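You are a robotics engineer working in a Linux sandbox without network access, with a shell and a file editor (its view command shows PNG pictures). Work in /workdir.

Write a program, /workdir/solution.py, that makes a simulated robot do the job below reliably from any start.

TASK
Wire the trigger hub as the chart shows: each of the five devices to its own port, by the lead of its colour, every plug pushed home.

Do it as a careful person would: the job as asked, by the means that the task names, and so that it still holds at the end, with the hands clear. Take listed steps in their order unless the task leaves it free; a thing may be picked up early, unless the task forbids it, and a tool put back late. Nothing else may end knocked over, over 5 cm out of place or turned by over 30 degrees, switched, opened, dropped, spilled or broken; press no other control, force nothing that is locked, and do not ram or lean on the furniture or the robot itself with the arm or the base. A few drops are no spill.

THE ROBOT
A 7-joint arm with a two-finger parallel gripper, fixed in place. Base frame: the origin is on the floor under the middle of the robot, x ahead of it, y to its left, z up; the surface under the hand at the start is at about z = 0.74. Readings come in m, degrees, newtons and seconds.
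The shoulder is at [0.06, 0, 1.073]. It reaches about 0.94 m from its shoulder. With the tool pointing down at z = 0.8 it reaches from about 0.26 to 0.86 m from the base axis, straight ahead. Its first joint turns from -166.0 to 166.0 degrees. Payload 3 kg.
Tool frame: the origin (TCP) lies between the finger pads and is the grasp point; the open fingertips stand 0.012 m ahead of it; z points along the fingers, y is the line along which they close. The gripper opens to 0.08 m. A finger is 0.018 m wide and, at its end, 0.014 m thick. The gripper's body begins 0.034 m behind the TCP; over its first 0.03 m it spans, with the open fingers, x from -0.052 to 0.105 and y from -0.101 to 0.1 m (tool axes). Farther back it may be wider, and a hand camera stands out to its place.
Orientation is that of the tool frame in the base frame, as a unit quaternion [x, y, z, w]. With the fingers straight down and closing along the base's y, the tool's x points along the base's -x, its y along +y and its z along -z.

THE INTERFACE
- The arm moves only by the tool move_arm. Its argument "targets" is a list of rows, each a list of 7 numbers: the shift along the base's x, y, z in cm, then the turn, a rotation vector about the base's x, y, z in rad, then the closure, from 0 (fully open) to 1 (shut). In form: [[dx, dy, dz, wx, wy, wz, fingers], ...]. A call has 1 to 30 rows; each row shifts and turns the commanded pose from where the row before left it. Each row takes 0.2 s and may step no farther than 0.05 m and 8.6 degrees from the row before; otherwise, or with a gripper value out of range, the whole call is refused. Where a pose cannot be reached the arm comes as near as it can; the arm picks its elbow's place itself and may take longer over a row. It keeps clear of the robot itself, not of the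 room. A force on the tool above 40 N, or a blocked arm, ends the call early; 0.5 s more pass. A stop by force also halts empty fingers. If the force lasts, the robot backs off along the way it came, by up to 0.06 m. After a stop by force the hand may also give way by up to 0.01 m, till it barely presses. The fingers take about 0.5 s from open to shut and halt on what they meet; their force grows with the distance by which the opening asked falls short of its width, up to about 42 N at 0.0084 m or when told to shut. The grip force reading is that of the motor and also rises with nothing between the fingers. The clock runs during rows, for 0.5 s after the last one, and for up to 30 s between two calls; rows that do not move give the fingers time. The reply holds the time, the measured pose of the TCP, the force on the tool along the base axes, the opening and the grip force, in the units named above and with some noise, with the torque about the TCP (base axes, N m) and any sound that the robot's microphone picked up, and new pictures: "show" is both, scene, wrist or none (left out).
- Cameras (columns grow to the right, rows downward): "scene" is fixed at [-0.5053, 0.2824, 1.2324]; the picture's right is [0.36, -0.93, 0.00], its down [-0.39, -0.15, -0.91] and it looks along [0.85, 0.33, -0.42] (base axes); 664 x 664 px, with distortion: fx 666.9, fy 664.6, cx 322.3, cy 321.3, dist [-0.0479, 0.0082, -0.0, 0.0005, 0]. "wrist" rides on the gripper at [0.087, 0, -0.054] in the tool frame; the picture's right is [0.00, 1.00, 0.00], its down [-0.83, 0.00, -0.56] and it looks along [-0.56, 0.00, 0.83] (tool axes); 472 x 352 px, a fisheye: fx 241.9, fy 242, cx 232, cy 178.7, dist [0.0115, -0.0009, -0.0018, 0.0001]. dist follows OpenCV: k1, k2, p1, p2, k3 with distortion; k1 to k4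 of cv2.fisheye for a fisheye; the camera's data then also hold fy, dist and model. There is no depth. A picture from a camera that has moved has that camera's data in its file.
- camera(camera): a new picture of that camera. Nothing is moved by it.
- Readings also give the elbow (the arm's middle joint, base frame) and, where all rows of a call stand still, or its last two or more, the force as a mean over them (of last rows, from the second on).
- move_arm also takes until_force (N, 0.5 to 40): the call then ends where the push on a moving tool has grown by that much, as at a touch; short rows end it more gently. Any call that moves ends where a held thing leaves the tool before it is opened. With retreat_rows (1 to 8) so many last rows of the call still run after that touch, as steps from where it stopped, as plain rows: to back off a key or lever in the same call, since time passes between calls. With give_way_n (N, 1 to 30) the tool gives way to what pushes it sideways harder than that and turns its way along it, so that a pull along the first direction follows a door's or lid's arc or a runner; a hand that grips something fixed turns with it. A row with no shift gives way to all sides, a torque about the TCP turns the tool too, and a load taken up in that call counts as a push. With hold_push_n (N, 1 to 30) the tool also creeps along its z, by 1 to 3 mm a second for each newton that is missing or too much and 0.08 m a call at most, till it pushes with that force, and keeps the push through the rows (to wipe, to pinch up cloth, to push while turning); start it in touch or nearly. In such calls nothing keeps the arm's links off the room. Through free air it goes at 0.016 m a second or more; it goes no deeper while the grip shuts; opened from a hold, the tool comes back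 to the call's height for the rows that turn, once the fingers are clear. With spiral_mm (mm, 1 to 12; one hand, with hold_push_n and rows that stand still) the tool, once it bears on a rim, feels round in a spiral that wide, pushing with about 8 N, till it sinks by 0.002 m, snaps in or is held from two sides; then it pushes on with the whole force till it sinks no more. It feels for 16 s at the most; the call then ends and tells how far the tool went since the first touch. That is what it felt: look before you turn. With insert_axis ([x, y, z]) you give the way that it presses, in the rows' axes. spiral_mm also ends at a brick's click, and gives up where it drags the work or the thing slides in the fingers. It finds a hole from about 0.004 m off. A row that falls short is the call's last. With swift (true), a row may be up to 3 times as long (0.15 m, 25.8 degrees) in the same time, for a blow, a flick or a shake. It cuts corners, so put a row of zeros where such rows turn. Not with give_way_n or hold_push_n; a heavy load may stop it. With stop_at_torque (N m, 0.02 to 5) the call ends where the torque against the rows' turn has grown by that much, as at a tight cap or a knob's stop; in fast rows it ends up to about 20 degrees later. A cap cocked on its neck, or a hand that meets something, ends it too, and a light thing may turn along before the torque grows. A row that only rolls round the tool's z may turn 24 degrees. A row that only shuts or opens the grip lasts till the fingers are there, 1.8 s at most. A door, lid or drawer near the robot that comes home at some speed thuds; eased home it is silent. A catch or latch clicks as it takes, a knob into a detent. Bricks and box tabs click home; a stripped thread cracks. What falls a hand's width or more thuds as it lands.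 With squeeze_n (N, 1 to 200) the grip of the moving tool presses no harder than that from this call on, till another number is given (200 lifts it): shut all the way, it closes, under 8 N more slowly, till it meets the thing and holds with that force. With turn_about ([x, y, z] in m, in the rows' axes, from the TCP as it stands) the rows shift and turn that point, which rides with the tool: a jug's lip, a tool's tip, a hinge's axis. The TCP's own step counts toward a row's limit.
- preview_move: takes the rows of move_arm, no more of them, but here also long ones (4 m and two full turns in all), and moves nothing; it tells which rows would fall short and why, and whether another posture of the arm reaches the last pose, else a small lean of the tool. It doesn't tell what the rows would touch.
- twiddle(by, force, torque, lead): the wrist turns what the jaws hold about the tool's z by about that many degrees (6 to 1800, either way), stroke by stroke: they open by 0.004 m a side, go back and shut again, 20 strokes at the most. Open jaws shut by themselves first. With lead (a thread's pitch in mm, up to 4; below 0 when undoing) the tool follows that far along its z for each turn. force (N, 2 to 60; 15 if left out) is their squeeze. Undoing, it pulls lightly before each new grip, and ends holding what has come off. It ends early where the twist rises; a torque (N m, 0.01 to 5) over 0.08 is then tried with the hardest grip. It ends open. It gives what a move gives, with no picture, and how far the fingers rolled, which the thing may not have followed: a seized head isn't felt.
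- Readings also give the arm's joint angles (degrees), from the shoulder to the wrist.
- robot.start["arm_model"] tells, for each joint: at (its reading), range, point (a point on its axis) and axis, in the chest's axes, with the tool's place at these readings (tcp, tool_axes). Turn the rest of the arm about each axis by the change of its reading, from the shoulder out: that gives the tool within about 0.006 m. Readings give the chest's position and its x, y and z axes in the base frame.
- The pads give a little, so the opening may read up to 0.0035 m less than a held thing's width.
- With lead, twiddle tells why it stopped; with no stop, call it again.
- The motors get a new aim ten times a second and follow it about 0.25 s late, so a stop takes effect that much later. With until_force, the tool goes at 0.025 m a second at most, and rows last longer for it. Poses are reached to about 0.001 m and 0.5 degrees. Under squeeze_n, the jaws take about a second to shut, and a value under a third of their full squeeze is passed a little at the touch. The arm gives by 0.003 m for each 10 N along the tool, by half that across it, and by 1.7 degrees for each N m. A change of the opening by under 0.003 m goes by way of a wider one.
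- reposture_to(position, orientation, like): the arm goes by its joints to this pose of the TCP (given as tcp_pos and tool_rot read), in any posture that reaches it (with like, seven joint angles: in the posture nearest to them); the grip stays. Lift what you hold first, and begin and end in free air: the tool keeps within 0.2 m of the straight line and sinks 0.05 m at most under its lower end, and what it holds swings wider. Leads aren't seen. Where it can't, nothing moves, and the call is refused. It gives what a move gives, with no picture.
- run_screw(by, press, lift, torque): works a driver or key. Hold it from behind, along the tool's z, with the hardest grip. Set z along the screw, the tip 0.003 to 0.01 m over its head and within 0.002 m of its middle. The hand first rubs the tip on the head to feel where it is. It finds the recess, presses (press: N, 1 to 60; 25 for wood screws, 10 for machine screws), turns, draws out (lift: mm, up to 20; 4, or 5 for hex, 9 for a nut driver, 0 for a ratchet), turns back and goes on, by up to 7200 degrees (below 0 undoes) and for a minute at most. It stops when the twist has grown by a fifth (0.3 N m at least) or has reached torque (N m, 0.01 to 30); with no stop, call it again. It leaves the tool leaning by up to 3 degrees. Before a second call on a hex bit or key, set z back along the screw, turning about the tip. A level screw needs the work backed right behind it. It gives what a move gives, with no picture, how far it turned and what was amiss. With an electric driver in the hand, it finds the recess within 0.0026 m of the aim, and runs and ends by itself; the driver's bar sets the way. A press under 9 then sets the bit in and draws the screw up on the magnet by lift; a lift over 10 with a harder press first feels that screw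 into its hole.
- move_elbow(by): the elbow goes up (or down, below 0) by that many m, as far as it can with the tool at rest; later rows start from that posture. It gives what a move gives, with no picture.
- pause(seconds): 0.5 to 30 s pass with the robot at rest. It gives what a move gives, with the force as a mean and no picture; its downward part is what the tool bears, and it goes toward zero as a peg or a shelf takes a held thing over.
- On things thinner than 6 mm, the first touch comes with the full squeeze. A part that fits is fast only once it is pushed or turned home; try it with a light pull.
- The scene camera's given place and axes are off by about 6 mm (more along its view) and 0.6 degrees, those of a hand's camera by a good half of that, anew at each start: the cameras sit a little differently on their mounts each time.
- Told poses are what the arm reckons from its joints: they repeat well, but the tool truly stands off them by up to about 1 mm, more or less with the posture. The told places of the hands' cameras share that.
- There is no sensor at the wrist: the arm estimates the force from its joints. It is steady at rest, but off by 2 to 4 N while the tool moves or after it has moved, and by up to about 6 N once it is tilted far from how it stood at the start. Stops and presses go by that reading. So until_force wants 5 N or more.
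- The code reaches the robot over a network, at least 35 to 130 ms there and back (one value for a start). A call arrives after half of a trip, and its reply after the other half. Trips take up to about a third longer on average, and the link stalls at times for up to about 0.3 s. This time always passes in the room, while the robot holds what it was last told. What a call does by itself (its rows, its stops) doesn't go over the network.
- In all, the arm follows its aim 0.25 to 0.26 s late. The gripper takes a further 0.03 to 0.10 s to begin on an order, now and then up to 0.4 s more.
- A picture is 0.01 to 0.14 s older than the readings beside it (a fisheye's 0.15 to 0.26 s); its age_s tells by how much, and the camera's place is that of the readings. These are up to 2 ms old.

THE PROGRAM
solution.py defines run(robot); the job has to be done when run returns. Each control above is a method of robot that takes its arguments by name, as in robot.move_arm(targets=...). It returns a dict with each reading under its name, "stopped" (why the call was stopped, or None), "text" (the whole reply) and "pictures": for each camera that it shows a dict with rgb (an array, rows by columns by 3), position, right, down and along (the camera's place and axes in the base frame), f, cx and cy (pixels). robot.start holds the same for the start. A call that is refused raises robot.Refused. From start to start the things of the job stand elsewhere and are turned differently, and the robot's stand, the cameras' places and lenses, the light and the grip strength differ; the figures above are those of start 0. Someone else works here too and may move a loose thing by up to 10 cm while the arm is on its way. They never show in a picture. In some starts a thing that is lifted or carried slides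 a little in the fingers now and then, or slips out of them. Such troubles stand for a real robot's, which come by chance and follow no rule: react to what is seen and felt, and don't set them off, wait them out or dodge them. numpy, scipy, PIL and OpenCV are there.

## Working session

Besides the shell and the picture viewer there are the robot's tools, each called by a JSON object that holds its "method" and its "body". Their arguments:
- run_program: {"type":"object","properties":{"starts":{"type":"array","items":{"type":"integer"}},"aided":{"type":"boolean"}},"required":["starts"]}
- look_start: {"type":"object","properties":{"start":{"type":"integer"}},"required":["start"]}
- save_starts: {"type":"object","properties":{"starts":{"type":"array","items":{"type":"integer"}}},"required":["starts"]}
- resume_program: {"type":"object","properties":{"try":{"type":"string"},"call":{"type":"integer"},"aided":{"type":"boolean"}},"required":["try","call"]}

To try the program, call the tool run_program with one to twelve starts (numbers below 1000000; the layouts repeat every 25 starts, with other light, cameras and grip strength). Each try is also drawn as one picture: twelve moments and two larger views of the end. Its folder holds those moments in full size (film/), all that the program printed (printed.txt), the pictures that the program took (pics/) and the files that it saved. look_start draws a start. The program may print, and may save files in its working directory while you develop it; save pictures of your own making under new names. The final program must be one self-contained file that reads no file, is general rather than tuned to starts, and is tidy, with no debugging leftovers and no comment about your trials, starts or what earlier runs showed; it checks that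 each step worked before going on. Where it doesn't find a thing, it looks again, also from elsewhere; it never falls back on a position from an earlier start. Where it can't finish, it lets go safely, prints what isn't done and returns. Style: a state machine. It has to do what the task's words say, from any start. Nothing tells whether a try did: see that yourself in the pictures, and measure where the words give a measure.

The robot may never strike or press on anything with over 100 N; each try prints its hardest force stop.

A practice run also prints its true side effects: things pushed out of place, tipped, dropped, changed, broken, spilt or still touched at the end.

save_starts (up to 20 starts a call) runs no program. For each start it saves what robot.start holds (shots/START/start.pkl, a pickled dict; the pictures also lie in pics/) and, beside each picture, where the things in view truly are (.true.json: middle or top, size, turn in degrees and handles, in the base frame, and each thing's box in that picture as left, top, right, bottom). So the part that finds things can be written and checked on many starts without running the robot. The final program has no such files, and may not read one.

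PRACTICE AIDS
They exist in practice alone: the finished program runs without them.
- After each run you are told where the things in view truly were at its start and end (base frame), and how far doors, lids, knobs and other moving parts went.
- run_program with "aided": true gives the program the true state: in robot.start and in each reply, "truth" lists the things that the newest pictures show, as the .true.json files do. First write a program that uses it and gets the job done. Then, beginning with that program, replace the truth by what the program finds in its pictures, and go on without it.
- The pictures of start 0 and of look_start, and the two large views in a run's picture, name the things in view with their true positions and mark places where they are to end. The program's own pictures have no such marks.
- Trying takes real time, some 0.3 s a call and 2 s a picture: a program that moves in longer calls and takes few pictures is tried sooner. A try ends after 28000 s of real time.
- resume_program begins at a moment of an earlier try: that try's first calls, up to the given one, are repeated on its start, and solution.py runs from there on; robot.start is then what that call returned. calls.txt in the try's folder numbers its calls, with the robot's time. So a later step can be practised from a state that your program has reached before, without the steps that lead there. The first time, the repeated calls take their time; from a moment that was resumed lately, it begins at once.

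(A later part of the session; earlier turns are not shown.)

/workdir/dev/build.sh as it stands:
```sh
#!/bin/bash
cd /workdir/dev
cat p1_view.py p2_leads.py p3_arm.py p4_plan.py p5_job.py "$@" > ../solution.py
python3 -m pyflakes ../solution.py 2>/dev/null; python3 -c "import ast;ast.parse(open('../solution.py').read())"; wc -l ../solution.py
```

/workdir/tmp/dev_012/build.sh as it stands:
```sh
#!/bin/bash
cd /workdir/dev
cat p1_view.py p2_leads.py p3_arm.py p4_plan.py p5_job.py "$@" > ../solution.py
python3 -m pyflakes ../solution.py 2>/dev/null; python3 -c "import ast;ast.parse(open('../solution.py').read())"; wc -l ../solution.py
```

{"method": "run_program", "body": {"starts": [13024,14025,15051,16077,17103,18129,19155,20181,21207,22233,23259,24285]}}

```text
start 13024: the program ran to its end; ended at 931 s after 524 calls; force stops 0; side effects: none; picture: runs/039_start13024/film.png
truly, at the start (base frame, m): blue lead middle [0.095, 0.66, 0.743]; blue plug middle [-0.119, 0.644, 0.746], turned 97.0 degrees; blue plug middle [0.31, 0.659, 0.746], turned -92.0 degrees; red lead middle [0.056, 0.523, 0.743]; red plug middle [-0.153, 0.565, 0.746], turned 79.0 degrees; red plug middle [0.266, 0.482, 0.746], turned -101.0 degrees; yellow lead middle [0.259, 0.694, 0.743]; yellow plug middle [0.475, 0.704, 0.746], turned -88.0 degrees; yellow plug middle [0.044, 0.691, 0.746], turned 87.0 degrees; green lead middle [0.235, 0.543, 0.743]; green plug middle [0.449, 0.551, 0.746], turned -88.0 degrees; green plug middle [0.022, 0.535, 0.746], turned 91.0 degrees; purple lead middle [0.159, 0.596, 0.743]; purple plug middle [0.373, 0.587, 0.746], turned -92.0 degrees; purple plug middle [-0.054, 0.603, 0.746], turned 88.0 degrees
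truly, at the end (base frame, m): blue lead middle [-0.027, 0.621, 0.754]; blue plug middle [-0.155, 0.717, 0.772], turned 0.0 degrees; blue plug middle [0.092, 0.717, 0.772], turned 0.0 degrees; red lead middle [-0.001, 0.604, 0.755]; red plug middle [-0.05, 0.716, 0.772], turned 0.0 degrees; red plug middle [0.051, 0.716, 0.772], turned 0.0 degrees; yellow lead middle [0.217, 0.609, 0.754]; yellow plug middle [0.305, 0.718, 0.772], turned 0.0 degrees; yellow plug middle [0.135, 0.718, 0.772], turned 0.0 degrees; green lead middle [0.305, 0.608, 0.756]; green plug middle [0.38, 0.716, 0.772], turned 0.0 degrees; green plug middle [0.219, 0.716, 0.772], turned 0.0 degrees; purple lead middle [0.318, 0.629, 0.758]; purple plug middle [0.46, 0.716, 0.772], turned 0.0 degrees; purple plug middle [0.177, 0.716, 0.772], turned 0.0 degrees; wiring chart middle [0.122, 0.923, 0.873], turned 2.0 degrees
All five devices are wired to the hub.

start 14025: the program ran to its end; ended at 1124 s after 616 calls; force stops 0; side effects: none; picture: runs/039_start14025/film.png
truly, at the start (base frame, m): blue lead middle [0.148, 0.669, 0.743]; blue plug middle [-0.066, 0.685, 0.746], turned 85.0 degrees; blue plug middle [0.362, 0.653, 0.746], turned -93.0 degrees; red lead middle [0.297, 0.616, 0.745]; red plug middle [0.083, 0.617, 0.746], turned -92.0 degrees; red plug middle [0.51, 0.632, 0.746], turned 95.0 degrees; yellow lead middle [0.23, 0.68, 0.743]; yellow plug middle [0.446, 0.666, 0.746], turned -93.0 degrees; yellow plug middle [0.017, 0.709, 0.746], turned 79.0 degrees; green lead middle [0.343, 0.506, 0.743]; green plug middle [0.557, 0.494, 0.746], turned -93.0 degrees; green plug middle [0.13, 0.519, 0.746], turned 87.0 degrees; purple lead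 middle [0.19, 0.576, 0.743]; purple plug middle [0.403, 0.59, 0.746], turned -84.0 degrees; purple plug middle [-0.022, 0.563, 0.746], turned 89.0 degrees
truly, at the end (base frame, m): blue lead middle [0.072, 0.621, 0.754]; blue plug middle [-0.055, 0.717, 0.772], turned 0.0 degrees; blue plug middle [0.193, 0.718, 0.772], turned 0.0 degrees; red lead middle [0.106, 0.605, 0.758]; red plug middle [0.05, 0.716, 0.772], turned 180.0 degrees; red plug middle [0.151, 0.716, 0.772], turned -180.0 degrees; yellow lead middle [0.324, 0.608, 0.757]; yellow plug middle [0.405, 0.718, 0.772], turned 180.0 degrees; yellow plug middle [0.235, 0.718, 0.772], turned -180.0 degrees; green lead middle [0.406, 0.607, 0.756]; green plug middle [0.48, 0.715, 0.772], turned 0.0 degrees; green plug middle [0.319, 0.716, 0.772], turned 0.0 degrees; purple lead middle [0.418, 0.628, 0.759]; purple plug middle [0.56, 0.716, 0.772], turned 0.0 degrees; purple plug middle [0.277, 0.715, 0.772], turned 1.0 degrees; wiring chart middle [0.234, 0.928, 0.873], turned 0.0 degrees
relay: there is no room for the fingers beside the lead
All five devices are wired to the hub.

start 15051: the program ran to its end; ended at 967 s after 561 calls; force stops 0; side effects: none; picture: runs/039_start15051/film.png
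truly, at the start (base frame, m): blue lead middle [0.61, -0.072, 0.743]; blue plug middle [0.617, 0.143, 0.746], turned -2.0 degrees; blue plug middle [0.6, -0.287, 0.746], turned 178.0 degrees; red lead middle [0.506, -0.038, 0.743]; red plug middle [0.49, 0.175, 0.746], turned 4.0 degrees; red plug middle [0.522, -0.251, 0.746], turned -176.0 degrees; yellow lead middle [0.644, -0.196, 0.743]; yellow plug middle [0.647, -0.412, 0.746], turned -179.0 degrees; yellow plug middle [0.641, 0.02, 0.746], turned 1.0 degrees; green lead middle [0.458, -0.19, 0.743]; green plug middle [0.488, -0.402, 0.746], turned -172.0 degrees; green plug middle [0.429, 0.022, 0.746], turned 8.0 degrees; purple lead middle [0.555, -0.211, 0.743]; purple plug middle [0.572, -0.423, 0.746], turned -175.0 degrees; purple plug middle [0.536, 0.002, 0.746], turned 5.0 degrees
truly, at the end (base frame, m): blue lead middle [0.571, 0.028, 0.754]; blue plug middle [0.667, 0.155, 0.772], turned -90.0 degrees; blue plug middle [0.667, -0.093, 0.772], turned -90.0 degrees; red lead middle [0.554, 0.001, 0.756]; red plug middle [0.666, 0.05, 0.772], turned -90.0 degrees; red plug middle [0.666, -0.051, 0.772], turned -90.0 degrees; yellow lead middle [0.559, -0.217, 0.754]; yellow plug middle [0.668, -0.305, 0.772], turned -90.0 degrees; yellow plug middle [0.668, -0.135, 0.772], turned -90.0 degrees; green lead middle [0.558, -0.306, 0.755]; green plug middle [0.666, -0.38, 0.772], turned -90.0 degrees; green plug middle [0.666, -0.219, 0.772], turned -90.0 degrees; purple lead middle [0.579, -0.318, 0.758]; purple plug middle [0.665, -0.46, 0.772], turned -90.0 degrees; purple plug middle [0.665, -0.177, 0.772], turned -90.0 degrees; wiring chart middle [0.87, -0.188, 0.873], turned -89.0 degrees
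All five devices are wired to the hub.

start 16077: the program ran to its end; ended at 888 s after 522 calls; force stops 0; side effects: none; picture: runs/039_start16077/film.png
truly, at the start (base frame, m): blue lead middle [0.614, -0.104, 0.743]; blue plug middle [0.636, 0.11, 0.746], turned -6.0 degrees; blue plug middle [0.59, -0.319, 0.746], turned 174.0 degrees; red lead middle [0.5, -0.137, 0.743]; red plug middle [0.473, 0.075, 0.746], turned 7.0 degrees; red plug middle [0.527, -0.349, 0.746], turned -173.0 degrees; yellow lead middle [0.61, -0.311, 0.743]; yellow plug middle [0.61, -0.527, 0.746], turned -179.0 degrees; yellow plug middle [0.605, -0.095, 0.746], turned 3.0 degrees; green lead middle [0.445, -0.272, 0.743]; green plug middle [0.493, -0.48, 0.746], turned -167.0 degrees; green plug middle [0.398, -0.063, 0.746], turned 13.0 degrees; purple lead middle [0.559, -0.201, 0.743]; purple plug middle [0.557, -0.414, 0.746], turned 180.0 degrees; purple plug middle [0.559, 0.013, 0.746], turned 0.0 degrees
truly, at the end (base frame, m): blue lead middle [0.57, -0.072, 0.754]; blue plug middle [0.667, 0.055, 0.771], turned -89.0 degrees; blue plug middle [0.667, -0.193, 0.772], turned -90.0 degrees; red lead middle [0.554, -0.099, 0.755]; red plug middle [0.666, -0.05, 0.772], turned -90.0 degrees; red plug middle [0.666, -0.151, 0.772], turned -90.0 degrees; yellow lead middle [0.558, -0.325, 0.757]; yellow plug middle [0.668, -0.405, 0.772], turned 90.0 degrees; yellow plug middle [0.668, -0.235, 0.772], turned 90.0 degrees; green lead middle [0.557, -0.407, 0.756]; green plug middle [0.666, -0.48, 0.772], turned -90.0 degrees; green plug middle [0.666, -0.319, 0.772], turned -90.0 degrees; purple lead middle [0.578, -0.417, 0.759]; purple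 plug middle [0.665, -0.56, 0.772], turned -90.0 degrees; purple plug middle [0.665, -0.277, 0.772], turned -90.0 degrees; wiring chart middle [0.874, -0.2, 0.873], turned -91.0 degrees
All five devices are wired to the hub.

start 17103: the program ran to its end; ended at 897 s after 502 calls; force stops 0; side effects: none; picture: runs/039_start17103/film.png
truly, at the start (base frame, m): blue lead middle [0.248, 0.631, 0.743]; blue plug middle [0.033, 0.636, 0.746], turned 88.0 degrees; blue plug middle [0.463, 0.624, 0.746], turned -92.0 degrees; red lead middle [0.038, 0.563, 0.743]; red plug middle [-0.176, 0.567, 0.746], turned 89.0 degrees; red plug middle [0.252, 0.559, 0.746], turned -91.0 degrees; yellow lead middle [0.31, 0.672, 0.743]; yellow plug middle [0.525, 0.66, 0.746], turned -93.0 degrees; yellow plug middle [0.094, 0.684, 0.746], turned 87.0 degrees; green lead middle [0.344, 0.53, 0.743]; green plug middle [0.558, 0.545, 0.746], turned -86.0 degrees; green plug middle [0.131, 0.516, 0.746], turned 94.0 degrees; purple lead middle [0.235, 0.592, 0.743]; purple plug middle [0.449, 0.586, 0.746], turned -91.0 degrees; purple plug middle [0.022, 0.596, 0.746], turned 89.0 degrees
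truly, at the end (base frame, m): blue lead middle [0.022, 0.62, 0.754]; blue plug middle [-0.105, 0.717, 0.772], turned 0.0 degrees; blue plug middle [0.143, 0.717, 0.772], turned 0.0 degrees; red lead middle [0.049, 0.604, 0.755]; red plug middle [0.0, 0.716, 0.772], turned 0.0 degrees; red plug middle [0.101, 0.716, 0.772], turned 0.0 degrees; yellow lead middle [0.267, 0.609, 0.754]; yellow plug middle [0.355, 0.718, 0.772], turned 0.0 degrees; yellow plug middle [0.185, 0.718, 0.772], turned 0.0 degrees; green lead middle [0.356, 0.607, 0.755]; green plug middle [0.43, 0.715, 0.771], turned 0.0 degrees; green plug middle [0.269, 0.716, 0.772], turned 0.0 degrees; purple lead middle [0.368, 0.629, 0.758]; purple plug middle [0.51, 0.715, 0.772], turned 0.0 degrees; purple plug middle [0.227, 0.715, 0.772], turned 0.0 degrees; wiring chart middle [0.157, 0.923, 0.873], turned 0.0 degrees
All five devices are wired to the hub.

start 18129: the program ran to its end; ended at 908 s after 538 calls; force stops 0; side effects: none; picture: runs/039_start18129/film.png
truly, at the start (base frame, m): blue lead middle [0.085, 0.636, 0.743]; blue plug middle [-0.131, 0.641, 0.746], turned 89.0 degrees; blue plug middle [0.3, 0.63, 0.746], turned -91.0 degrees; red lead middle [0.097, 0.523, 0.743]; red plug middle [-0.113, 0.488, 0.746], turned 98.0 degrees; red plug middle [0.307, 0.554, 0.746], turned -83.0 degrees; yellow lead middle [0.169, 0.661, 0.743]; yellow plug middle [0.385, 0.645, 0.746], turned -94.0 degrees; yellow plug middle [-0.046, 0.675, 0.746], turned 86.0 degrees; green lead middle [0.049, 0.545, 0.744]; green plug middle [0.258, 0.503, 0.746], turned -102.0 degrees; green plug middle [-0.161, 0.578, 0.746], turned 82.0 degrees; purple lead middle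 [0.21, 0.584, 0.743]; purple plug middle [0.424, 0.583, 0.746], turned -90.0 degrees; purple plug middle [-0.003, 0.583, 0.746], turned 90.0 degrees
truly, at the end (base frame, m): blue lead middle [-0.028, 0.621, 0.754]; blue plug middle [-0.155, 0.717, 0.771], turned 0.0 degrees; blue plug middle [0.093, 0.718, 0.772], turned 0.0 degrees; red lead middle [-0.001, 0.603, 0.755]; red plug middle [-0.05, 0.716, 0.772], turned 1.0 degrees; red plug middle [0.051, 0.716, 0.772], turned 0.0 degrees; yellow lead middle [0.216, 0.609, 0.754]; yellow plug middle [0.305, 0.718, 0.772], turned 0.0 degrees; yellow plug middle [0.135, 0.718, 0.772], turned 0.0 degrees; green lead middle [0.306, 0.608, 0.755]; green plug middle [0.38, 0.716, 0.772], turned 0.0 degrees; green plug middle [0.219, 0.716, 0.772], turned 0.0 degrees; purple lead middle [0.317, 0.629, 0.758]; purple plug middle [0.46, 0.716, 0.772], turned 0.0 degrees; purple plug middle [0.177, 0.716, 0.772], turned 0.0 degrees; wiring chart middle [0.135, 0.924, 0.873], turned 0.0 degrees
All five devices are wired to the hub.

start 19155: the program ran to its end; ended at 927 s after 522 calls; force stops 0; side effects: none; picture: runs/039_start19155/film.png
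truly, at the start (base frame, m): blue lead middle [-0.03, 0.61, 0.743]; blue plug middle [-0.244, 0.585, 0.746], turned 97.0 degrees; blue plug middle [0.185, 0.634, 0.746], turned -84.0 degrees; red lead middle [0.035, 0.516, 0.743]; red plug middle [-0.177, 0.549, 0.746], turned 81.0 degrees; red plug middle [0.245, 0.479, 0.746], turned -96.0 degrees; yellow lead middle [0.112, 0.65, 0.743]; yellow plug middle [0.328, 0.634, 0.746], turned -94.0 degrees; yellow plug middle [-0.103, 0.664, 0.746], turned 86.0 degrees; green lead middle [0.019, 0.488, 0.744]; green plug middle [0.216, 0.556, 0.746], turned -64.0 degrees; green plug middle [-0.191, 0.481, 0.746], turned 85.0 degrees; purple lead middle [0.059, 0.598, 0.743]; purple plug middle [0.272, 0.588, 0.746], turned -89.0 degrees; purple plug middle [-0.152, 0.622, 0.747], turned 79.0 degrees
truly, at the end (base frame, m): blue lead middle [-0.078, 0.621, 0.754]; blue plug middle [-0.205, 0.717, 0.772], turned 0.0 degrees; blue plug middle [0.043, 0.717, 0.772], turned 0.0 degrees; red lead middle [-0.052, 0.604, 0.755]; red plug middle [-0.1, 0.716, 0.772], turned -1.0 degrees; red plug middle [0.001, 0.716, 0.772], turned 0.0 degrees; yellow lead middle [0.166, 0.609, 0.753]; yellow plug middle [0.255, 0.718, 0.772], turned 0.0 degrees; yellow plug middle [0.085, 0.718, 0.772], turned 0.0 degrees; green lead middle [0.256, 0.608, 0.756]; green plug middle [0.33, 0.716, 0.772], turned 0.0 degrees; green plug middle [0.169, 0.716, 0.772], turned 0.0 degrees; purple lead middle [0.268, 0.629, 0.758]; purple plug middle [0.41, 0.715, 0.772], turned 0.0 degrees; purple plug middle [0.127, 0.715, 0.772], turned 0.0 degrees; wiring chart middle [0.07, 0.918, 0.873], turned 0.0 degrees
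All five devices are wired to the hub.

start 20181: the program ran to its end; ended at 951 s after 559 calls; force stops 0; side effects: none; picture: runs/039_start20181/film.png
truly, at the start (base frame, m): blue lead middle [0.595, -0.166, 0.743]; blue plug middle [0.583, 0.049, 0.746], turned 2.0 degrees; blue plug middle [0.617, -0.381, 0.746], turned -174.0 degrees; red lead middle [0.529, -0.17, 0.743]; red plug middle [0.533, 0.043, 0.746], turned -5.0 degrees; red plug middle [0.565, -0.379, 0.746], turned -162.0 degrees; yellow lead middle [0.629, -0.157, 0.743]; yellow plug middle [0.638, -0.373, 0.746], turned -175.0 degrees; yellow plug middle [0.627, 0.059, 0.746], turned 0.0 degrees; green lead middle [0.497, -0.336, 0.743]; green plug middle [0.533, -0.546, 0.746], turned -171.0 degrees; green plug middle [0.464, -0.125, 0.746], turned 10.0 degrees; purple lead middle [0.578, -0.348, 0.743]; purple plug middle [0.622, -0.557, 0.746], turned -168.0 degrees; purple plug middle [0.534, -0.14, 0.746], turned 12.0 degrees
truly, at the end (base frame, m): blue lead middle [0.571, -0.072, 0.755]; blue plug middle [0.667, 0.055, 0.772], turned -90.0 degrees; blue plug middle [0.667, -0.193, 0.772], turned -90.0 degrees; red lead middle [0.553, -0.1, 0.755]; red plug middle [0.666, -0.05, 0.772], turned -89.0 degrees; red plug middle [0.666, -0.151, 0.771], turned -90.0 degrees; yellow lead middle [0.559, -0.316, 0.754]; yellow plug middle [0.668, -0.405, 0.772], turned -90.0 degrees; yellow plug middle [0.668, -0.235, 0.772], turned -90.0 degrees; green lead middle [0.558, -0.406, 0.756]; green plug middle [0.666, -0.48, 0.772], turned -90.0 degrees; green plug middle [0.666, -0.319, 0.772], turned -90.0 degrees; purple lead middle [0.579, -0.418,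 0.758]; purple plug middle [0.665, -0.56, 0.772], turned -90.0 degrees; purple plug middle [0.665, -0.277, 0.772], turned -90.0 degrees; wiring chart middle [0.878, -0.21, 0.873], turned -90.0 degrees
All five devices are wired to the hub.

start 21207: the program ran to its end; ended at 1001 s after 567 calls; force stops 0; side effects: none; picture: runs/039_start21207/film.png
truly, at the start (base frame, m): blue lead middle [-0.057, 0.663, 0.743]; blue plug middle [-0.27, 0.626, 0.746], turned 100.0 degrees; blue plug middle [0.155, 0.698, 0.746], turned -80.0 degrees; red lead middle [-0.003, 0.556, 0.743]; red plug middle [-0.217, 0.55, 0.746], turned 91.0 degrees; red plug middle [0.211, 0.561, 0.746], turned -89.0 degrees; yellow lead middle [0.131, 0.638, 0.744]; yellow plug middle [0.341, 0.588, 0.746], turned -103.0 degrees; yellow plug middle [-0.079, 0.689, 0.747], turned 77.0 degrees; green lead middle [0.066, 0.478, 0.743]; green plug middle [0.274, 0.524, 0.746], turned -78.0 degrees; green plug middle [-0.143, 0.433, 0.746], turned 102.0 degrees; purple lead middle [0.051, 0.615, 0.744]; purple plug middle [0.264, 0.628, 0.747], turned -90.0 degrees; purple plug middle [-0.162, 0.598, 0.746], turned 92.0 degrees
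truly, at the end (base frame, m): blue lead middle [-0.128, 0.62, 0.754]; blue plug middle [-0.255, 0.717, 0.772], turned 0.0 degrees; blue plug middle [-0.007, 0.717, 0.772], turned 0.0 degrees; red lead middle [-0.101, 0.603, 0.755]; red plug middle [-0.15, 0.716, 0.772], turned 0.0 degrees; red plug middle [-0.049, 0.716, 0.772], turned 0.0 degrees; yellow lead middle [0.115, 0.609, 0.754]; yellow plug middle [0.205, 0.718, 0.772], turned 0.0 degrees; yellow plug middle [0.035, 0.718, 0.772], turned 0.0 degrees; green lead middle [0.206, 0.608, 0.756]; green plug middle [0.28, 0.716, 0.772], turned 0.0 degrees; green plug middle [0.119, 0.716, 0.772], turned 0.0 degrees; purple lead middle [0.218, 0.629, 0.758]; purple plug middle [0.36, 0.716, 0.772], turned 0.0 degrees; purple plug middle [0.077, 0.715, 0.772], turned 0.0 degrees; wiring chart middle [0.06, 0.924, 0.873], turned -1.0 degrees
All five devices are wired to the hub.

start 22233: the program ran to its end; ended at 1082 s after 601 calls; force stops 0; side effects: none; picture: runs/039_start22233/film.png
truly, at the start (base frame, m): blue lead middle [0.608, 0.034, 0.744]; blue plug middle [0.626, 0.249, 0.746], turned -7.0 degrees; blue plug middle [0.596, -0.182, 0.746], turned 177.0 degrees; red lead middle [0.508, -0.02, 0.743]; red plug middle [0.507, 0.193, 0.746], turned 0.0 degrees; red plug middle [0.508, -0.234, 0.746], turned -180.0 degrees; yellow lead middle [0.586, -0.121, 0.743]; yellow plug middle [0.541, -0.333, 0.746], turned 169.0 degrees; yellow plug middle [0.627, 0.09, 0.746], turned -11.0 degrees; green lead middle [0.431, -0.094, 0.743]; green plug middle [0.435, -0.308, 0.746], turned -179.0 degrees; green plug middle [0.426, 0.12, 0.746], turned 1.0 degrees; purple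 lead middle [0.563, -0.108, 0.744]; purple plug middle [0.591, -0.32, 0.746], turned -175.0 degrees; purple plug middle [0.53, 0.102, 0.746], turned 8.0 degrees; new element middle [0.555, -0.565, 0.765], turned -90.0 degrees
truly, at the end (base frame, m): blue lead middle [0.57, 0.128, 0.754]; blue plug middle [0.667, 0.255, 0.772], turned -90.0 degrees; blue plug middle [0.667, 0.007, 0.771], turned -90.0 degrees; red lead middle [0.553, 0.101, 0.754]; red plug middle [0.665, 0.15, 0.771], turned -91.0 degrees; red plug middle [0.666, 0.049, 0.772], turned -90.0 degrees; yellow lead middle [0.559, -0.116, 0.754]; yellow plug middle [0.668, -0.205, 0.772], turned -90.0 degrees; yellow plug middle [0.668, -0.035, 0.772], turned -90.0 degrees; green lead middle [0.557, -0.206, 0.755]; green plug middle [0.666, -0.28, 0.772], turned -90.0 degrees; green plug middle [0.666, -0.119, 0.771], turned -90.0 degrees; purple lead middle [0.578, -0.219, 0.757]; purple plug middle [0.665, -0.36, 0.771], turned -90.0 degrees; purple plug middle [0.665, -0.077, 0.772], turned -89.0 degrees; wiring chart middle [0.874, -0.009, 0.873], turned -91.0 degrees
All five devices are wired to the hub.

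start 23259: the program ran to its end; ended at 907 s after 540 calls; force stops 1, the hardest at 40 N; side effects: none; picture: runs/039_start23259/film.png
truly, at the start (base frame, m): blue lead middle [0.61, -0.005, 0.743]; blue plug middle [0.633, 0.21, 0.746], turned -6.0 degrees; blue plug middle [0.586, -0.219, 0.746], turned 174.0 degrees; red lead middle [0.499, -0.081, 0.743]; red plug middle [0.496, 0.133, 0.746], turned 1.0 degrees; red plug middle [0.502, -0.294, 0.746], turned -179.0 degrees; yellow lead middle [0.636, -0.177, 0.743]; yellow plug middle [0.621, -0.392, 0.746], turned 176.0 degrees; yellow plug middle [0.65, 0.039, 0.746], turned -4.0 degrees; green lead middle [0.438, -0.084, 0.743]; green plug middle [0.415, -0.296, 0.746], turned 174.0 degrees; green plug middle [0.462, 0.129, 0.746], turned -6.0 degrees; purple lead middle [0.557, -0.063, 0.743]; purple plug middle [0.54, -0.276, 0.746], turned 176.0 degrees; purple plug middle [0.573, 0.15, 0.746], turned -4.0 degrees
truly, at the end (base frame, m): blue lead middle [0.571, 0.028, 0.755]; blue plug middle [0.667, 0.155, 0.772], turned -90.0 degrees; blue plug middle [0.667, -0.093, 0.772], turned -90.0 degrees; red lead middle [0.553, 0.001, 0.757]; red plug middle [0.666, 0.05, 0.773], turned -89.0 degrees; red plug middle [0.666, -0.051, 0.772], turned -90.0 degrees; yellow lead middle [0.559, -0.216, 0.754]; yellow plug middle [0.668, -0.305, 0.772], turned -90.0 degrees; yellow plug middle [0.668, -0.135, 0.772], turned -90.0 degrees; green lead middle [0.557, -0.306, 0.756]; green plug middle [0.666, -0.38, 0.772], turned -90.0 degrees; green plug middle [0.665, -0.219, 0.772], turned -90.0 degrees; purple lead middle [0.579, -0.318, 0.758]; purple plug middle [0.665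, -0.46, 0.772], turned -90.0 degrees; purple plug middle [0.665, -0.177, 0.772], turned -90.0 degrees; wiring chart middle [0.88, -0.111, 0.873], turned -89.0 degrees
All five devices are wired to the hub.

start 24285: the program ran to its end; ended at 948 s after 540 calls; force stops 0; side effects: none; picture: runs/039_start24285/film.png
truly, at the start (base frame, m): blue lead middle [0.609, -0.218, 0.743]; blue plug middle [0.615, -0.002, 0.746], turned -2.0 degrees; blue plug middle [0.602, -0.433, 0.746], turned 178.0 degrees; red lead middle [0.492, -0.123, 0.743]; red plug middle [0.468, 0.089, 0.746], turned 6.0 degrees; red plug middle [0.515, -0.335, 0.746], turned -174.0 degrees; yellow lead middle [0.645, -0.221, 0.743]; yellow plug middle [0.64, -0.437, 0.746], turned 179.0 degrees; yellow plug middle [0.647, -0.005, 0.746], turned -1.0 degrees; green lead middle [0.436, -0.189, 0.743]; green plug middle [0.451, -0.402, 0.746], turned -176.0 degrees; green plug middle [0.421, 0.025, 0.746], turned 4.0 degrees; purple lead middle [0.531, -0.211, 0.743]; purple plug middle [0.525, -0.425, 0.746], turned 179.0 degrees; purple plug middle [0.535, 0.002, 0.746], turned -1.0 degrees
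truly, at the end (base frame, m): blue lead middle [0.57, -0.023, 0.754]; blue plug middle [0.667, 0.105, 0.772], turned -89.0 degrees; blue plug middle [0.667, -0.143, 0.772], turned -90.0 degrees; red lead middle [0.554, -0.049, 0.756]; red plug middle [0.666, 0.0, 0.772], turned -90.0 degrees; red plug middle [0.666, -0.101, 0.772], turned -90.0 degrees; yellow lead middle [0.559, -0.266, 0.754]; yellow plug middle [0.668, -0.355, 0.772], turned -90.0 degrees; yellow plug middle [0.668, -0.185, 0.772], turned -90.0 degrees; green lead middle [0.558, -0.356, 0.756]; green plug middle [0.666, -0.43, 0.772], turned -90.0 degrees; green plug middle [0.666, -0.269, 0.772], turned -90.0 degrees; purple lead middle [0.579, -0.368, 0.758]; purple plug middle [0.665, -0.51, 0.772], turned -90.0 degrees; purple plug middle [0.665, -0.227, 0.772], turned -90.0 degrees; wiring chart middle [0.874, -0.185, 0.873], turned -90.0 degrees
All five devices are wired to the hub.
```

```bash
cd /workdir/runs/039_start23259 && head -5 calls.txt | cut -c1-300; grep -n -i "40\b.*N\|above\|stopp" calls.txt | cut -c1-200 | head -40; wc -l calls.txt; ls
```

```text
1 4.4 s reposture_to
2 5.2 s move_arm
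3 7.3 s move_arm
4 8.0 s move_arm
5 10.0 s move_arm
540 calls.txt
calls.txt
film
film.png
pics
printed.txt
solution.py
```

View /workdir/runs/039_start23259/film.png

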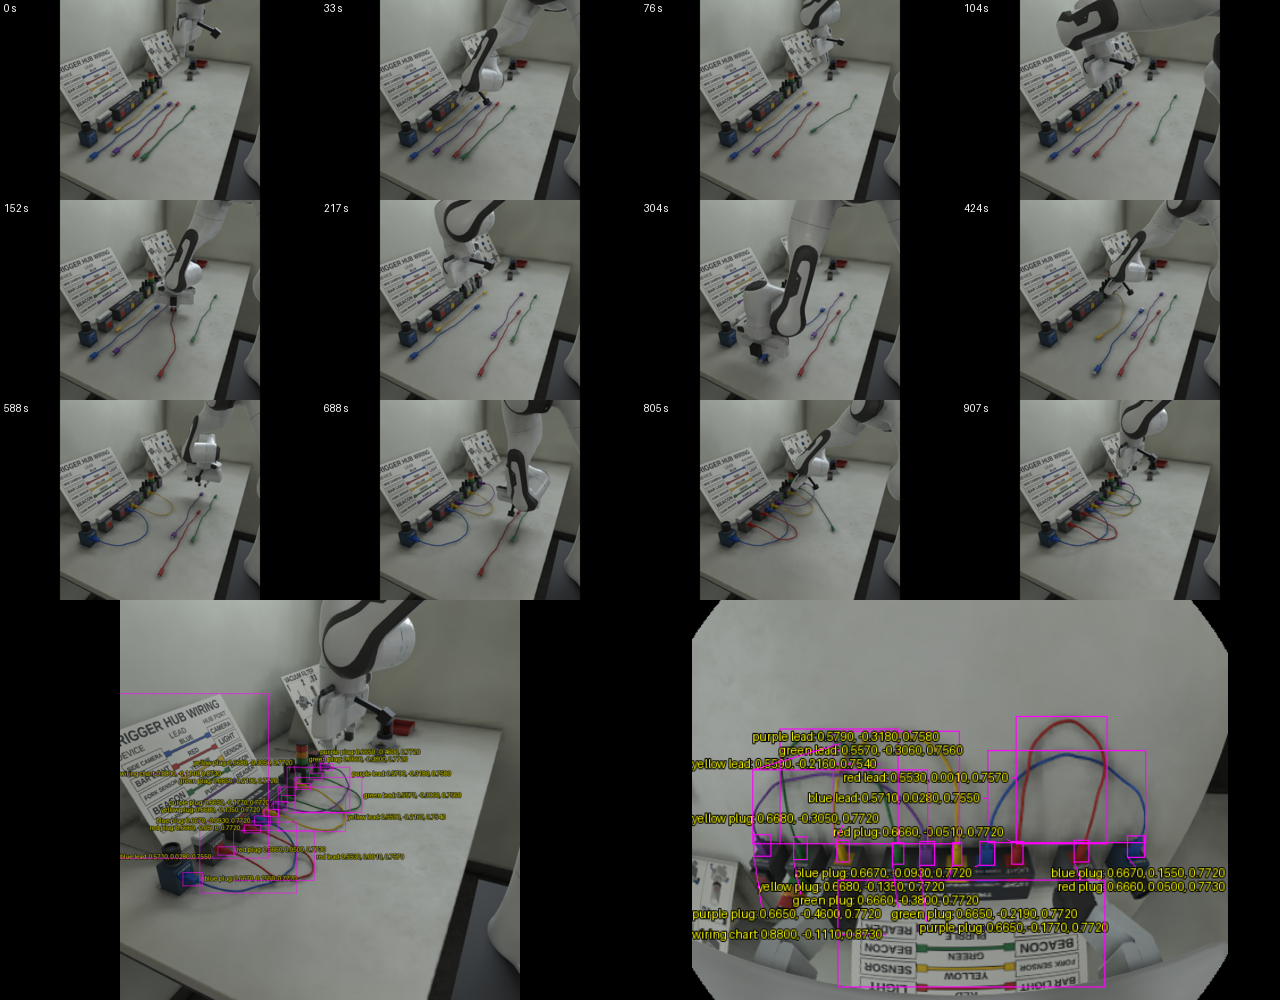

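```bash
cd /workdir/dev && ./build.sh dbg_short.py
```

```text
1451 ../solution.py
```

{"method": "run_program", "body": {"starts": [23259], "aided": true}}

```text
start 23259: the program ran to its end; ended at 952 s after 560 calls; force stops 0; side effects: none; picture: runs/040_start23259/film.png
truly, at the start (base frame, m): blue lead middle [0.61, -0.005, 0.743]; blue plug middle [0.633, 0.21, 0.746], turned -6.0 degrees; blue plug middle [0.586, -0.219, 0.746], turned 174.0 degrees; red lead middle [0.499, -0.081, 0.743]; red plug middle [0.496, 0.133, 0.746], turned 1.0 degrees; red plug middle [0.502, -0.294, 0.746], turned -179.0 degrees; yellow lead middle [0.636, -0.177, 0.743]; yellow plug middle [0.621, -0.392, 0.746], turned 176.0 degrees; yellow plug middle [0.65, 0.039, 0.746], turned -4.0 degrees; green lead middle [0.438, -0.084, 0.743]; green plug middle [0.415, -0.296, 0.746], turned 174.0 degrees; green plug middle [0.462, 0.129, 0.746], turned -6.0 degrees; purple lead middle [0.557, -0.063, 0.743]; purple plug middle [0.54, -0.276, 0.746], turned 176.0 degrees; purple plug middle [0.573, 0.15, 0.746], turned -4.0 degrees
truly, at the end (base frame, m): blue lead middle [0.571, 0.028, 0.755]; blue plug middle [0.668, 0.155, 0.772], turned -90.0 degrees; blue plug middle [0.667, -0.093, 0.772], turned -90.0 degrees; red lead middle [0.554, 0.001, 0.756]; red plug middle [0.666, 0.05, 0.772], turned -90.0 degrees; red plug middle [0.666, -0.051, 0.772], turned -90.0 degrees; yellow lead middle [0.559, -0.215, 0.754]; yellow plug middle [0.668, -0.305, 0.772], turned -90.0 degrees; yellow plug middle [0.668, -0.135, 0.772], turned -90.0 degrees; green lead middle [0.558, -0.306, 0.756]; green plug middle [0.666, -0.38, 0.772], turned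 -90.0 degrees; green plug middle [0.666, -0.219, 0.772], turned -90.0 degrees; purple lead middle [0.579, -0.318, 0.758]; purple plug middle [0.665, -0.46, 0.772], turned -90.0 degrees; purple plug middle [0.665, -0.177, 0.772], turned -90.0 degrees; wiring chart middle [0.88, -0.111, 0.873], turned -89.0 degrees
sweep: the fingers came down on something
All five devices are wired to the hub.
time 951.7 effort {'green': 4, 'red': 4, 'purple': 4, 'blue': 6, 'yellow': 7} setbacks 1
```

```bash
cd /workdir/dev && ./build.sh && cmp ../solution.py final_v3.py; grep -n -B8 -A6 -i "above\|40 N\|exceed" ../runs/040_start23259/log.txt | cut -c1-330 | head -60; grep -o "stopped in row [0-9]*: .\{30\}" ../runs/040_start23259/log.txt | sed 's/row [0-9]*//' | sort | uniq -c
```

```text
1360 ../solution.py
      7 stopped in : the force on the tool changed 
```

```bash
cd /workdir && cat > solution.py <<'E'
def run(robot):
    print(robot.start["text"][:1500])
E
python3 - <<'E'
L=[l.split() for l in open('/workdir/runs/039_start23259/calls.txt')]
import glob,os
pics={int(os.path.basename(f).split('_')[0]) for f in glob.glob('/workdir/runs/039_start23259/pics/*wrist.png')}
print(sorted(pics)[:20])
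t=0;out=[]
for n,tt,_,name in L:
    out.append('%s%s:%.1f'%(n,'*' if int(n) in pics else '',float(tt)-t)); t=float(tt)
print(' '.join(out[:300]))
E
```

```text
[0, 2, 5, 7, 10, 13, 15, 19, 22, 24, 26, 29, 31, 33, 36, 38, 40, 43, 45, 49]
1:4.4 2*:0.8 3:2.1 4:0.7 5*:2.0 6:0.8 7*:2.8 8:0.7 9:2.9 10*:0.7 11:3.7 12:0.7 13*:2.5 14:0.7 15*:0.8 16:1.1 17:0.8 18:1.0 19*:0.8 20:1.2 21:0.9 22*:0.8 23:0.8 24*:0.8 25:0.8 26*:0.9 27:0.8 28:1.1 29*:0.8 30:1.3 31*:0.8 32:1.2 33*:0.8 34:2.8 35:0.7 36*:3.0 37:0.7 38*:4.3 39:4.2 40*:0.8 41:1.4 42:1.9 43*:1.5 44:1.0 45*:3.0 46:0.9 47:1.6 48:1.1 49*:4.2 50:0.7 51:3.1 52:0.8 53:4.0 54:0.7 55:1.4 56:0.7 57:2.0 58:1.5 59:0.9 60:4.3 61:1.0 62*:1.7 63:0.9 64*:4.4 65:0.8 66:3.1 67*:0.7 68:3.8 69:4.0 70:0.8 71:1.3 72:0.8 73:1.9 74:1.6 75:0.9 76:2.6 77:1.0 78:1.5 79:1.1 80:4.2 81*:0.7 82:2.9 83*:0.8 84:4.7 85:0.7 86:1.3 87*:0.9 88:0.9 89:1.9 90:1.6 91:0.9 92:2.5 93:1.0 94:1.5 95:1.2 96:4.1 97:0.7 98:2.9 99:0.8 100:2.0 101*:4.0 102:0.7 103*:1.5 104:1.9 105:1.6 106*:0.9 107:3.3 108:1.0 109:1.5 110:1.1 111:4.2 112:0.7 113:2.8 114:0.7 115:3.8 116:0.7 117:1.4 118:0.7 119:0.8 120*:0.7 121:1.9 122*:1.6 123:0.9 124:2.4 125:1.0 126*:1.6 127:1.1 128:4.1 129:0.8 130:2.7 131:0.8 132:2.7 133:0.8 134:1.2 135:1.2 136:0.7 137*:0.8 138:0.7 139:2.4 140*:3.1 141:0.8 142*:2.8 143:0.8 144:2.7 145:0.8 146:2.1 147:3.3 148:0.7 149:1.3 150:2.0 151:1.5 152:1.0 153:2.1 154:0.9 155:1.6 156:1.1 157*:4.1 158:0.8 159*:2.9 160:0.7 161*:2.8 162:0.7 163:1.3 164:1.2 165:0.7 166:0.7 167:0.8 168:2.1 169:4.5 170:0.8 171:2.9 172*:0.8 173:2.7 174:0.7 175*:2.3 176:4.0 177:0.7 178*:1.4 179:0.7 180:0.8 181:0.7 182:2.0 183:1.9 184:0.9 185:2.2 186:0.9 187:1.5 188:1.0 189*:4.1 190:0.8 191*:2.8 192:0.8 193:2.8 194*:0.8 195:1.1 196:1.1 197:0.8 198:0.7 199:0.7 200:2.2 201:4.3 202:0.7 203:2.8 204:0.7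 205*:3.0 206:0.7 207*:2.0 208:2.4 209:0.7 210*:1.1 211:1.2 212:0.7 213:0.8 214:0.7 215:2.1 216:5.2 217:0.7 218:2.8 219:0.7 220:2.9 221:0.8 222:3.1 223:0.8 224*:1.3 225:0.9 226:2.0 227*:1.5 228:0.9 229*:2.6 230:0.9 231:1.6 232:1.1 233:4.1 234:0.8 235:2.9 236:0.7 237:4.5 238:0.8 239:1.7 240*:0.7 241:1.0 242*:0.7 243:0.7 244:0.8 245*:1.9 246:1.6 247:0.9 248:3.9 249:0.8 250:0.7 251:2.4 252:0.8 253:0.7 254:0.8 255:0.7 256*:4.8 257:1.0 258*:1.5 259:1.2 260*:2.5 261:0.7 262:3.0 263:0.7 264:2.3 265:4.0 266:0.7 267:3.8 268:0.7 269:1.5 270:1.0 271:1.0 272*:0.7 273:1.9 274*:1.6 275:0.9 276*:3.5 277:0.8 278*:0.7 279:2.5 280:0.7 281:0.8 282:0.7 283:0.7 284:4.8 285:0.9 286:1.6 287:1.1 288:2.7 289*:0.8 290:2.7 291:0.8 292:4.3 293:0.8 294:7.0 295:0.7 296:1.5 297:0.7 298:0.9 299:0.7 300:2.0
```

{"method": "resume_program", "body": {"try": "039_start23259", "call": 220}}

```text
start 23259: the program ran to its end; ended at 367 s after 0 calls; force stops 1, the hardest at 40 N; side effects: none; picture: runs/041_start23259/film.png
truly, at the start (base frame, m): blue lead middle [0.61, -0.005, 0.743]; blue plug middle [0.633, 0.21, 0.746], turned -6.0 degrees; blue plug middle [0.586, -0.219, 0.746], turned 174.0 degrees; red lead middle [0.499, -0.081, 0.743]; red plug middle [0.496, 0.133, 0.746], turned 1.0 degrees; red plug middle [0.502, -0.294, 0.746], turned -179.0 degrees; yellow lead middle [0.636, -0.177, 0.743]; yellow plug middle [0.621, -0.392, 0.746], turned 176.0 degrees; yellow plug middle [0.65, 0.039, 0.746], turned -4.0 degrees; green lead middle [0.438, -0.084, 0.743]; green plug middle [0.415, -0.296, 0.746], turned 174.0 degrees; green plug middle [0.462, 0.129, 0.746], turned -6.0 degrees; purple lead middle [0.557, -0.063, 0.743]; purple plug middle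 [0.54, -0.276, 0.746], turned 176.0 degrees; purple plug middle [0.573, 0.15, 0.746], turned -4.0 degrees
truly, at the end (base frame, m): blue lead middle [0.462, -0.021, 0.743]; blue plug middle [0.453, 0.193, 0.746], turned 1.0 degrees; blue plug middle [0.456, -0.237, 0.746], turned 175.0 degrees; red lead middle [0.38, -0.046, 0.743]; red plug middle [0.376, 0.167, 0.747], turned 5.0 degrees; red plug middle [0.374, -0.26, 0.746], turned 178.0 degrees; yellow lead middle [0.557, -0.175, 0.743]; yellow plug middle [0.491, -0.362, 0.747], turned 137.0 degrees; yellow plug middle [0.535, 0.034, 0.747], turned 7.0 degrees; green lead middle [0.339, -0.256, 0.743]; green plug middle [0.336, -0.469, 0.747], turned 176.0 degrees; green plug middle [0.334, -0.042, 0.746], turned 2.0 degrees; purple lead middle [0.418, -0.251, 0.743]; purple plug middle [0.417, -0.464, 0.746], turned 177.0 degrees; purple plug middle [0.414, -0.038, 0.746], turned 0.0 degrees; new element middle [0.555, -0.665, 0.765], turned -90.0 degrees
time_s: 367.4
tcp_pos: [0.4743, -0.3151, 0.99]
tool_rot: [-0.001, 0.989, 0.002, -0.149]
force: [-1.9, -1.6, -1.1]
wrist_torque: [0.23, -0.12, -0.27]
grip_width: 0.0
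gripper_force: 30.3
joint angles: [-14.9, 9.0, -19.9, 118.2, -7.1, 67.7, -31.6]
elbow: [0.174, -0.0601, 1.373]
joints allow a turn about the tool's z of: [150.0, -180.0]
chest position: [0.0002, 0.0001, 1.0728]
chest axes: [[1.0, -0.0001, 0.0], [0.0001, 1.0, 0.0], [0.0, 0.0, 1.0]]
stops so far: 1, the hardest at 40 N
```

{"method": "resume_program", "body": {"try": "039_start23259", "call": 140}}

```text
start 23259: the program ran to its end; ended at 235 s after 0 calls; force stops 1, the hardest at 40 N; side effects: none; picture: runs/042_start23259/film.png
truly, at the start (base frame, m): blue lead middle [0.61, -0.005, 0.743]; blue plug middle [0.633, 0.21, 0.746], turned -6.0 degrees; blue plug middle [0.586, -0.219, 0.746], turned 174.0 degrees; red lead middle [0.499, -0.081, 0.743]; red plug middle [0.496, 0.133, 0.746], turned 1.0 degrees; red plug middle [0.502, -0.294, 0.746], turned -179.0 degrees; yellow lead middle [0.636, -0.177, 0.743]; yellow plug middle [0.621, -0.392, 0.746], turned 176.0 degrees; yellow plug middle [0.65, 0.039, 0.746], turned -4.0 degrees; green lead middle [0.438, -0.084, 0.743]; green plug middle [0.415, -0.296, 0.746], turned 174.0 degrees; green plug middle [0.462, 0.129, 0.746], turned -6.0 degrees; purple lead middle [0.557, -0.063, 0.743]; purple plug middle [0.54, -0.276, 0.746], turned 176.0 degrees; purple plug middle [0.573, 0.15, 0.746], turned -4.0 degrees
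truly, at the end (base frame, m): blue lead middle [0.599, -0.003, 0.743]; blue plug middle [0.633, 0.209, 0.746], turned -6.0 degrees; blue plug middle [0.525, -0.203, 0.746], turned 151.0 degrees; red lead middle [0.38, -0.046, 0.743]; red plug middle [0.376, 0.167, 0.747], turned 5.0 degrees; red plug middle [0.374, -0.26, 0.746], turned 178.0 degrees; yellow lead middle [0.636, -0.177, 0.743]; yellow plug middle [0.621, -0.392, 0.746], turned 176.0 degrees; yellow plug middle [0.65, 0.039, 0.746], turned -4.0 degrees; green lead middle [0.339, -0.256, 0.743]; green plug middle [0.336, -0.469, 0.747], turned 176.0 degrees; green plug middle [0.334, -0.042, 0.746], turned 2.0 degrees; purple lead middle [0.419, -0.251, 0.743]; purple plug middle [0.417, -0.464, 0.746], turned 177.0 degrees; purple plug middle [0.414, -0.038, 0.746], turned -1.0 degrees; wiring chart middle [0.88, -0.111, 0.873], turned -89.0 degrees
time_s: 234.8
tcp_pos: [0.5447, -0.2163, 0.7564]
tool_rot: [0.0, 0.976, 0.001, 0.217]
force: [2.4, 0.1, -1.2]
wrist_torque: [0.12, 0.18, -0.03]
grip_width: 0.0
gripper_force: 0.0
joint angles: [-55.6, 39.2, 31.4, 138.3, 20.5, -15.6, -54.8]
elbow: [0.239, -0.1861, 1.273]
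joints allow a turn about the tool's z of: [240.0, -260.0]
chest position: [0.0002, 0.0001, 1.0728]
chest axes: [[1.0, 0.0, 0.0], [0.0, 1.0, 0.0], [0.0, 0.0, 1.0]]
stops so far: 1, the hardest at 40 N
```

{"method": "resume_program", "body": {"try": "039_start23259", "call": 139}}

```text
start 23259: the program ran to its end; ended at 232 s after 0 calls; force stops 1, the hardest at 40 N; side effects: none; picture: runs/043_start23259/film.png
truly, at the start (base frame, m): blue lead middle [0.61, -0.005, 0.743]; blue plug middle [0.633, 0.21, 0.746], turned -6.0 degrees; blue plug middle [0.586, -0.219, 0.746], turned 174.0 degrees; red lead middle [0.499, -0.081, 0.743]; red plug middle [0.496, 0.133, 0.746], turned 1.0 degrees; red plug middle [0.502, -0.294, 0.746], turned -179.0 degrees; yellow lead middle [0.636, -0.177, 0.743]; yellow plug middle [0.621, -0.392, 0.746], turned 176.0 degrees; yellow plug middle [0.65, 0.039, 0.746], turned -4.0 degrees; green lead middle [0.438, -0.084, 0.743]; green plug middle [0.415, -0.296, 0.746], turned 174.0 degrees; green plug middle [0.462, 0.129, 0.746], turned -6.0 degrees; purple lead middle [0.557, -0.063, 0.743]; purple plug middle [0.54, -0.276, 0.746], turned 176.0 degrees; purple plug middle [0.573, 0.15, 0.746], turned -4.0 degrees
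truly, at the end (base frame, m): blue lead middle [0.61, -0.005, 0.743]; blue plug middle [0.633, 0.21, 0.746], turned -6.0 degrees; blue plug middle [0.586, -0.219, 0.746], turned 174.0 degrees; red lead middle [0.38, -0.046, 0.743]; red plug middle [0.376, 0.167, 0.747], turned 5.0 degrees; red plug middle [0.374, -0.26, 0.746], turned 178.0 degrees; yellow lead middle [0.636, -0.177, 0.743]; yellow plug middle [0.621, -0.392, 0.746], turned 176.0 degrees; yellow plug middle [0.65, 0.039, 0.746], turned -4.0 degrees; green lead middle [0.339, -0.256, 0.743]; green plug middle [0.336, -0.469, 0.747], turned 176.0 degrees; green plug middle [0.334, -0.042, 0.746], turned 2.0 degrees; purple lead middle [0.419, -0.251, 0.743]; purple plug middle [0.417, -0.464, 0.746], turned 177.0 degrees; purple plug middle [0.414, -0.038, 0.746], turned -1.0 degrees; wiring chart middle [0.88, -0.111, 0.873], turned -89.0 degrees
time_s: 231.7
tcp_pos: [0.6083, -0.2164, 0.7562]
tool_rot: [0.0, 0.976, 0.002, 0.216]
force: [0.6, -0.8, -1.6]
wrist_torque: [0.19, 0.25, -0.03]
grip_width: 0.0
gripper_force: 0.0
joint angles: [-43.2, 41.2, 23.7, 127.0, 24.9, -9.0, -53.4]
elbow: [0.276, -0.1571, 1.261]
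joints allow a turn about the tool's z of: [220.0, -250.0]
chest position: [-0.0, 0.0002, 1.0728]
chest axes: [[1.0, 0.0, 0.0002], [0.0, 1.0, -0.0001], [-0.0002, 0.0001, 1.0]]
stops so far: 1, the hardest at 40 N
stopped in row 8: the force on the tool passed its limit at 40 N (the readings are from after the stop); the commanded pose is now the measured one
```

```bash
cd /workdir && grep -n -B3 -A3 "sweep" runs/040_start23259/log.txt | cut -c1-260 | head -70
```

```text
46-[125|219|p36] choose -> assign_lane False q [-25.6, 8.5, -8.9, 118.3, -8.8, 67.5, -30.4]
47-[125|219|p36] under blue False
48-[125|219|p36] lanes {'green': 0.345, 'red': 0.305, 'purple': 0.265, 'blue': 0.225}
49:[125|219|p36] choose -> sweep ('sweep', 'blue', '0.000', '(-0.081,0.071)', '0', '(-0.081,0.135)', '1.00') q [-25.6, 8.5, -8.9, 118.3, -8.8, 67.5, -30.4]
50-[127|223|p37]    fit ['LYING'] blue m=0.94 d [ 1.6  0.1 -0. ] -3.2 0.0 err [-1.9 -0.  -0. ] yaw -0 pitch 0.0 tilt 90 ft [0.74, 0.753] | prior 
51-[133|230|p37]    send {'until_force': 8} (-0.082,0.071) h=0.0161 F [-0.8 -0.8 -1.7] w 0.0 []
52-[134|233|p37]    send {'until_force': 15} (-0.082,0.135) h=0.0169 F [-1.5 -0.8 -1.3] w 0.0 []
--
56-[145|252|p40]    send {'until_force': 10} (-0.066,0.153) h=0.0141 F [ 0.8 -1.5 -1.5] w 0.0251 []
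57-[146|253|p40]    send {'squeeze_n': 12} (-0.066,0.153) h=0.0141 F [ 1.3 -1.7 -1.3] w 0.0167 []
58-[150|259|p40]    send {'until_force': 8} (-0.109,0.225) h=0.0145 F [-0.3  1.1  0.4] w 0.0162 []
59:[155|268|p42] choose -> sweep ('sweep', 'blue', '0.000', '(0.275,0.036)', '0', '(0.275,0.135)', '1.00') q [-2.6, -6.6, 8.0, 136.4, 2.7, 67.2, 3.5]
60-[157|272|p43]    fit ['LYING'] blue m=0.96 d [ 0.3  0.1 -0. ] -0.2 -0.0 err [-0.5  1.8 -0. ] yaw 0 pitch -0.0 tilt 90 ft [0.74, 0.753] | prior 
61-[163|278|p43]    send {'until_force': 8} (0.275,0.035) h=0.0167 F [-0.7 -2.7 -4.2] w 0.0 []
62-[164|283|p43]    send {'until_force': 15} (0.275,0.135) h=0.0176 F [-1.1 -2.8  0.2] w 0.0 []
--
69-[185|320|p48] choose -> assign_lane False q [-27.2, 8.5, -7.1, 118.2, -9.2, 67.7, -29.7]
70-[185|320|p48] under yellow False
71-[185|320|p48] lanes {'green': 0.345, 'red': 0.305, 'purple': 0.265, 'blue': 0.225, 'yellow': 0.155}
72:[185|320|p48] choose -> sweep ('sweep', 'yellow', '0.000', '(-0.255,0.043)', '0', '(-0.255,0.135)', '1.40') q [-27.2, 8.5, -7.1, 118.2, -9.2, 67.7, -29.7]
73-[187|323|p49]    fit ['LYING'] yellow m=1.00 d [0.4 0.1 0. ] 0.7 -0.0 err [-1.   0.2  0. ] yaw 1 pitch -0.0 tilt 90 ft [0.74, 0.753] | prior 
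74-[193|330|p49]    send {'until_force': 8} (-0.256,0.043) h=0.0163 F [-1.3 -1.  -2.3] w 0.0 []
75-[194|334|p49]    send {'until_force': 15} (-0.256,0.136) h=0.0162 F [-1.6  0.2 -3.3] w 0.0 []
76-[199|344|p51]    straighten [-21.2, -7.4, 26.3, 136.6, 5.1, 67.1, 1.6] -> [0.0, -6.7, 5.5, 136.7, 2.6, 66.9, 3.8] 1.9s [-0.  0. -0.]
77:[199|344|p51] choose -> sweep ('sweep', 'yellow', '0.038', '(0.128,0.024)', '0', '(0.128,0.135)', '1.74') q [0.0, -6.7, 5.5, 136.7, 2.6, 66.9, 3.8]
78-[201|347|p52]    fit ['LYING'] yellow m=1.00 d [ 0.7 -0.3  0. ] 0.2 -0.0 err [-0.   0.8  0. ] yaw 0 pitch -0.0 tilt 90 ft [0.739, 0.754] | prior 
79-[207|354|p52]    send {'until_force': 8} (0.129,0.024) h=0.0199 F [-1.3  0.1  5.5] w 0.0 []
80:[207|354|p52] sweep RAISED Setback('the fingers came down on something')
81:[215|370|p54] choose -> sweep ('sweep', 'yellow', '0.062', '(0.111,0.024)', '0', '(0.111,0.135)', '1.98') q [-4.9, -6.8, 10.4, 136.5, 3.0, 67.1, 3.2]
82-[217|374|p55]    fit ['LYING'] yellow m=1.00 d [-0.2  0.5  0. ] 1.1 -0.0 err [-0.5  1.3 -0. ] yaw 0 pitch -0.0 tilt 90 ft [0.74, 0.753] | prior 
83-[223|381|p55]    send {'until_force': 8} (0.111,0.024) h=0.0163 F [-0.8 -0.1 -0.9] w 0.0 []
84-[224|386|p55]    send {'until_force': 15} (0.112,0.133) h=0.0159 F [-1.4 -2.2 -0.8] w 0.0 []
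```

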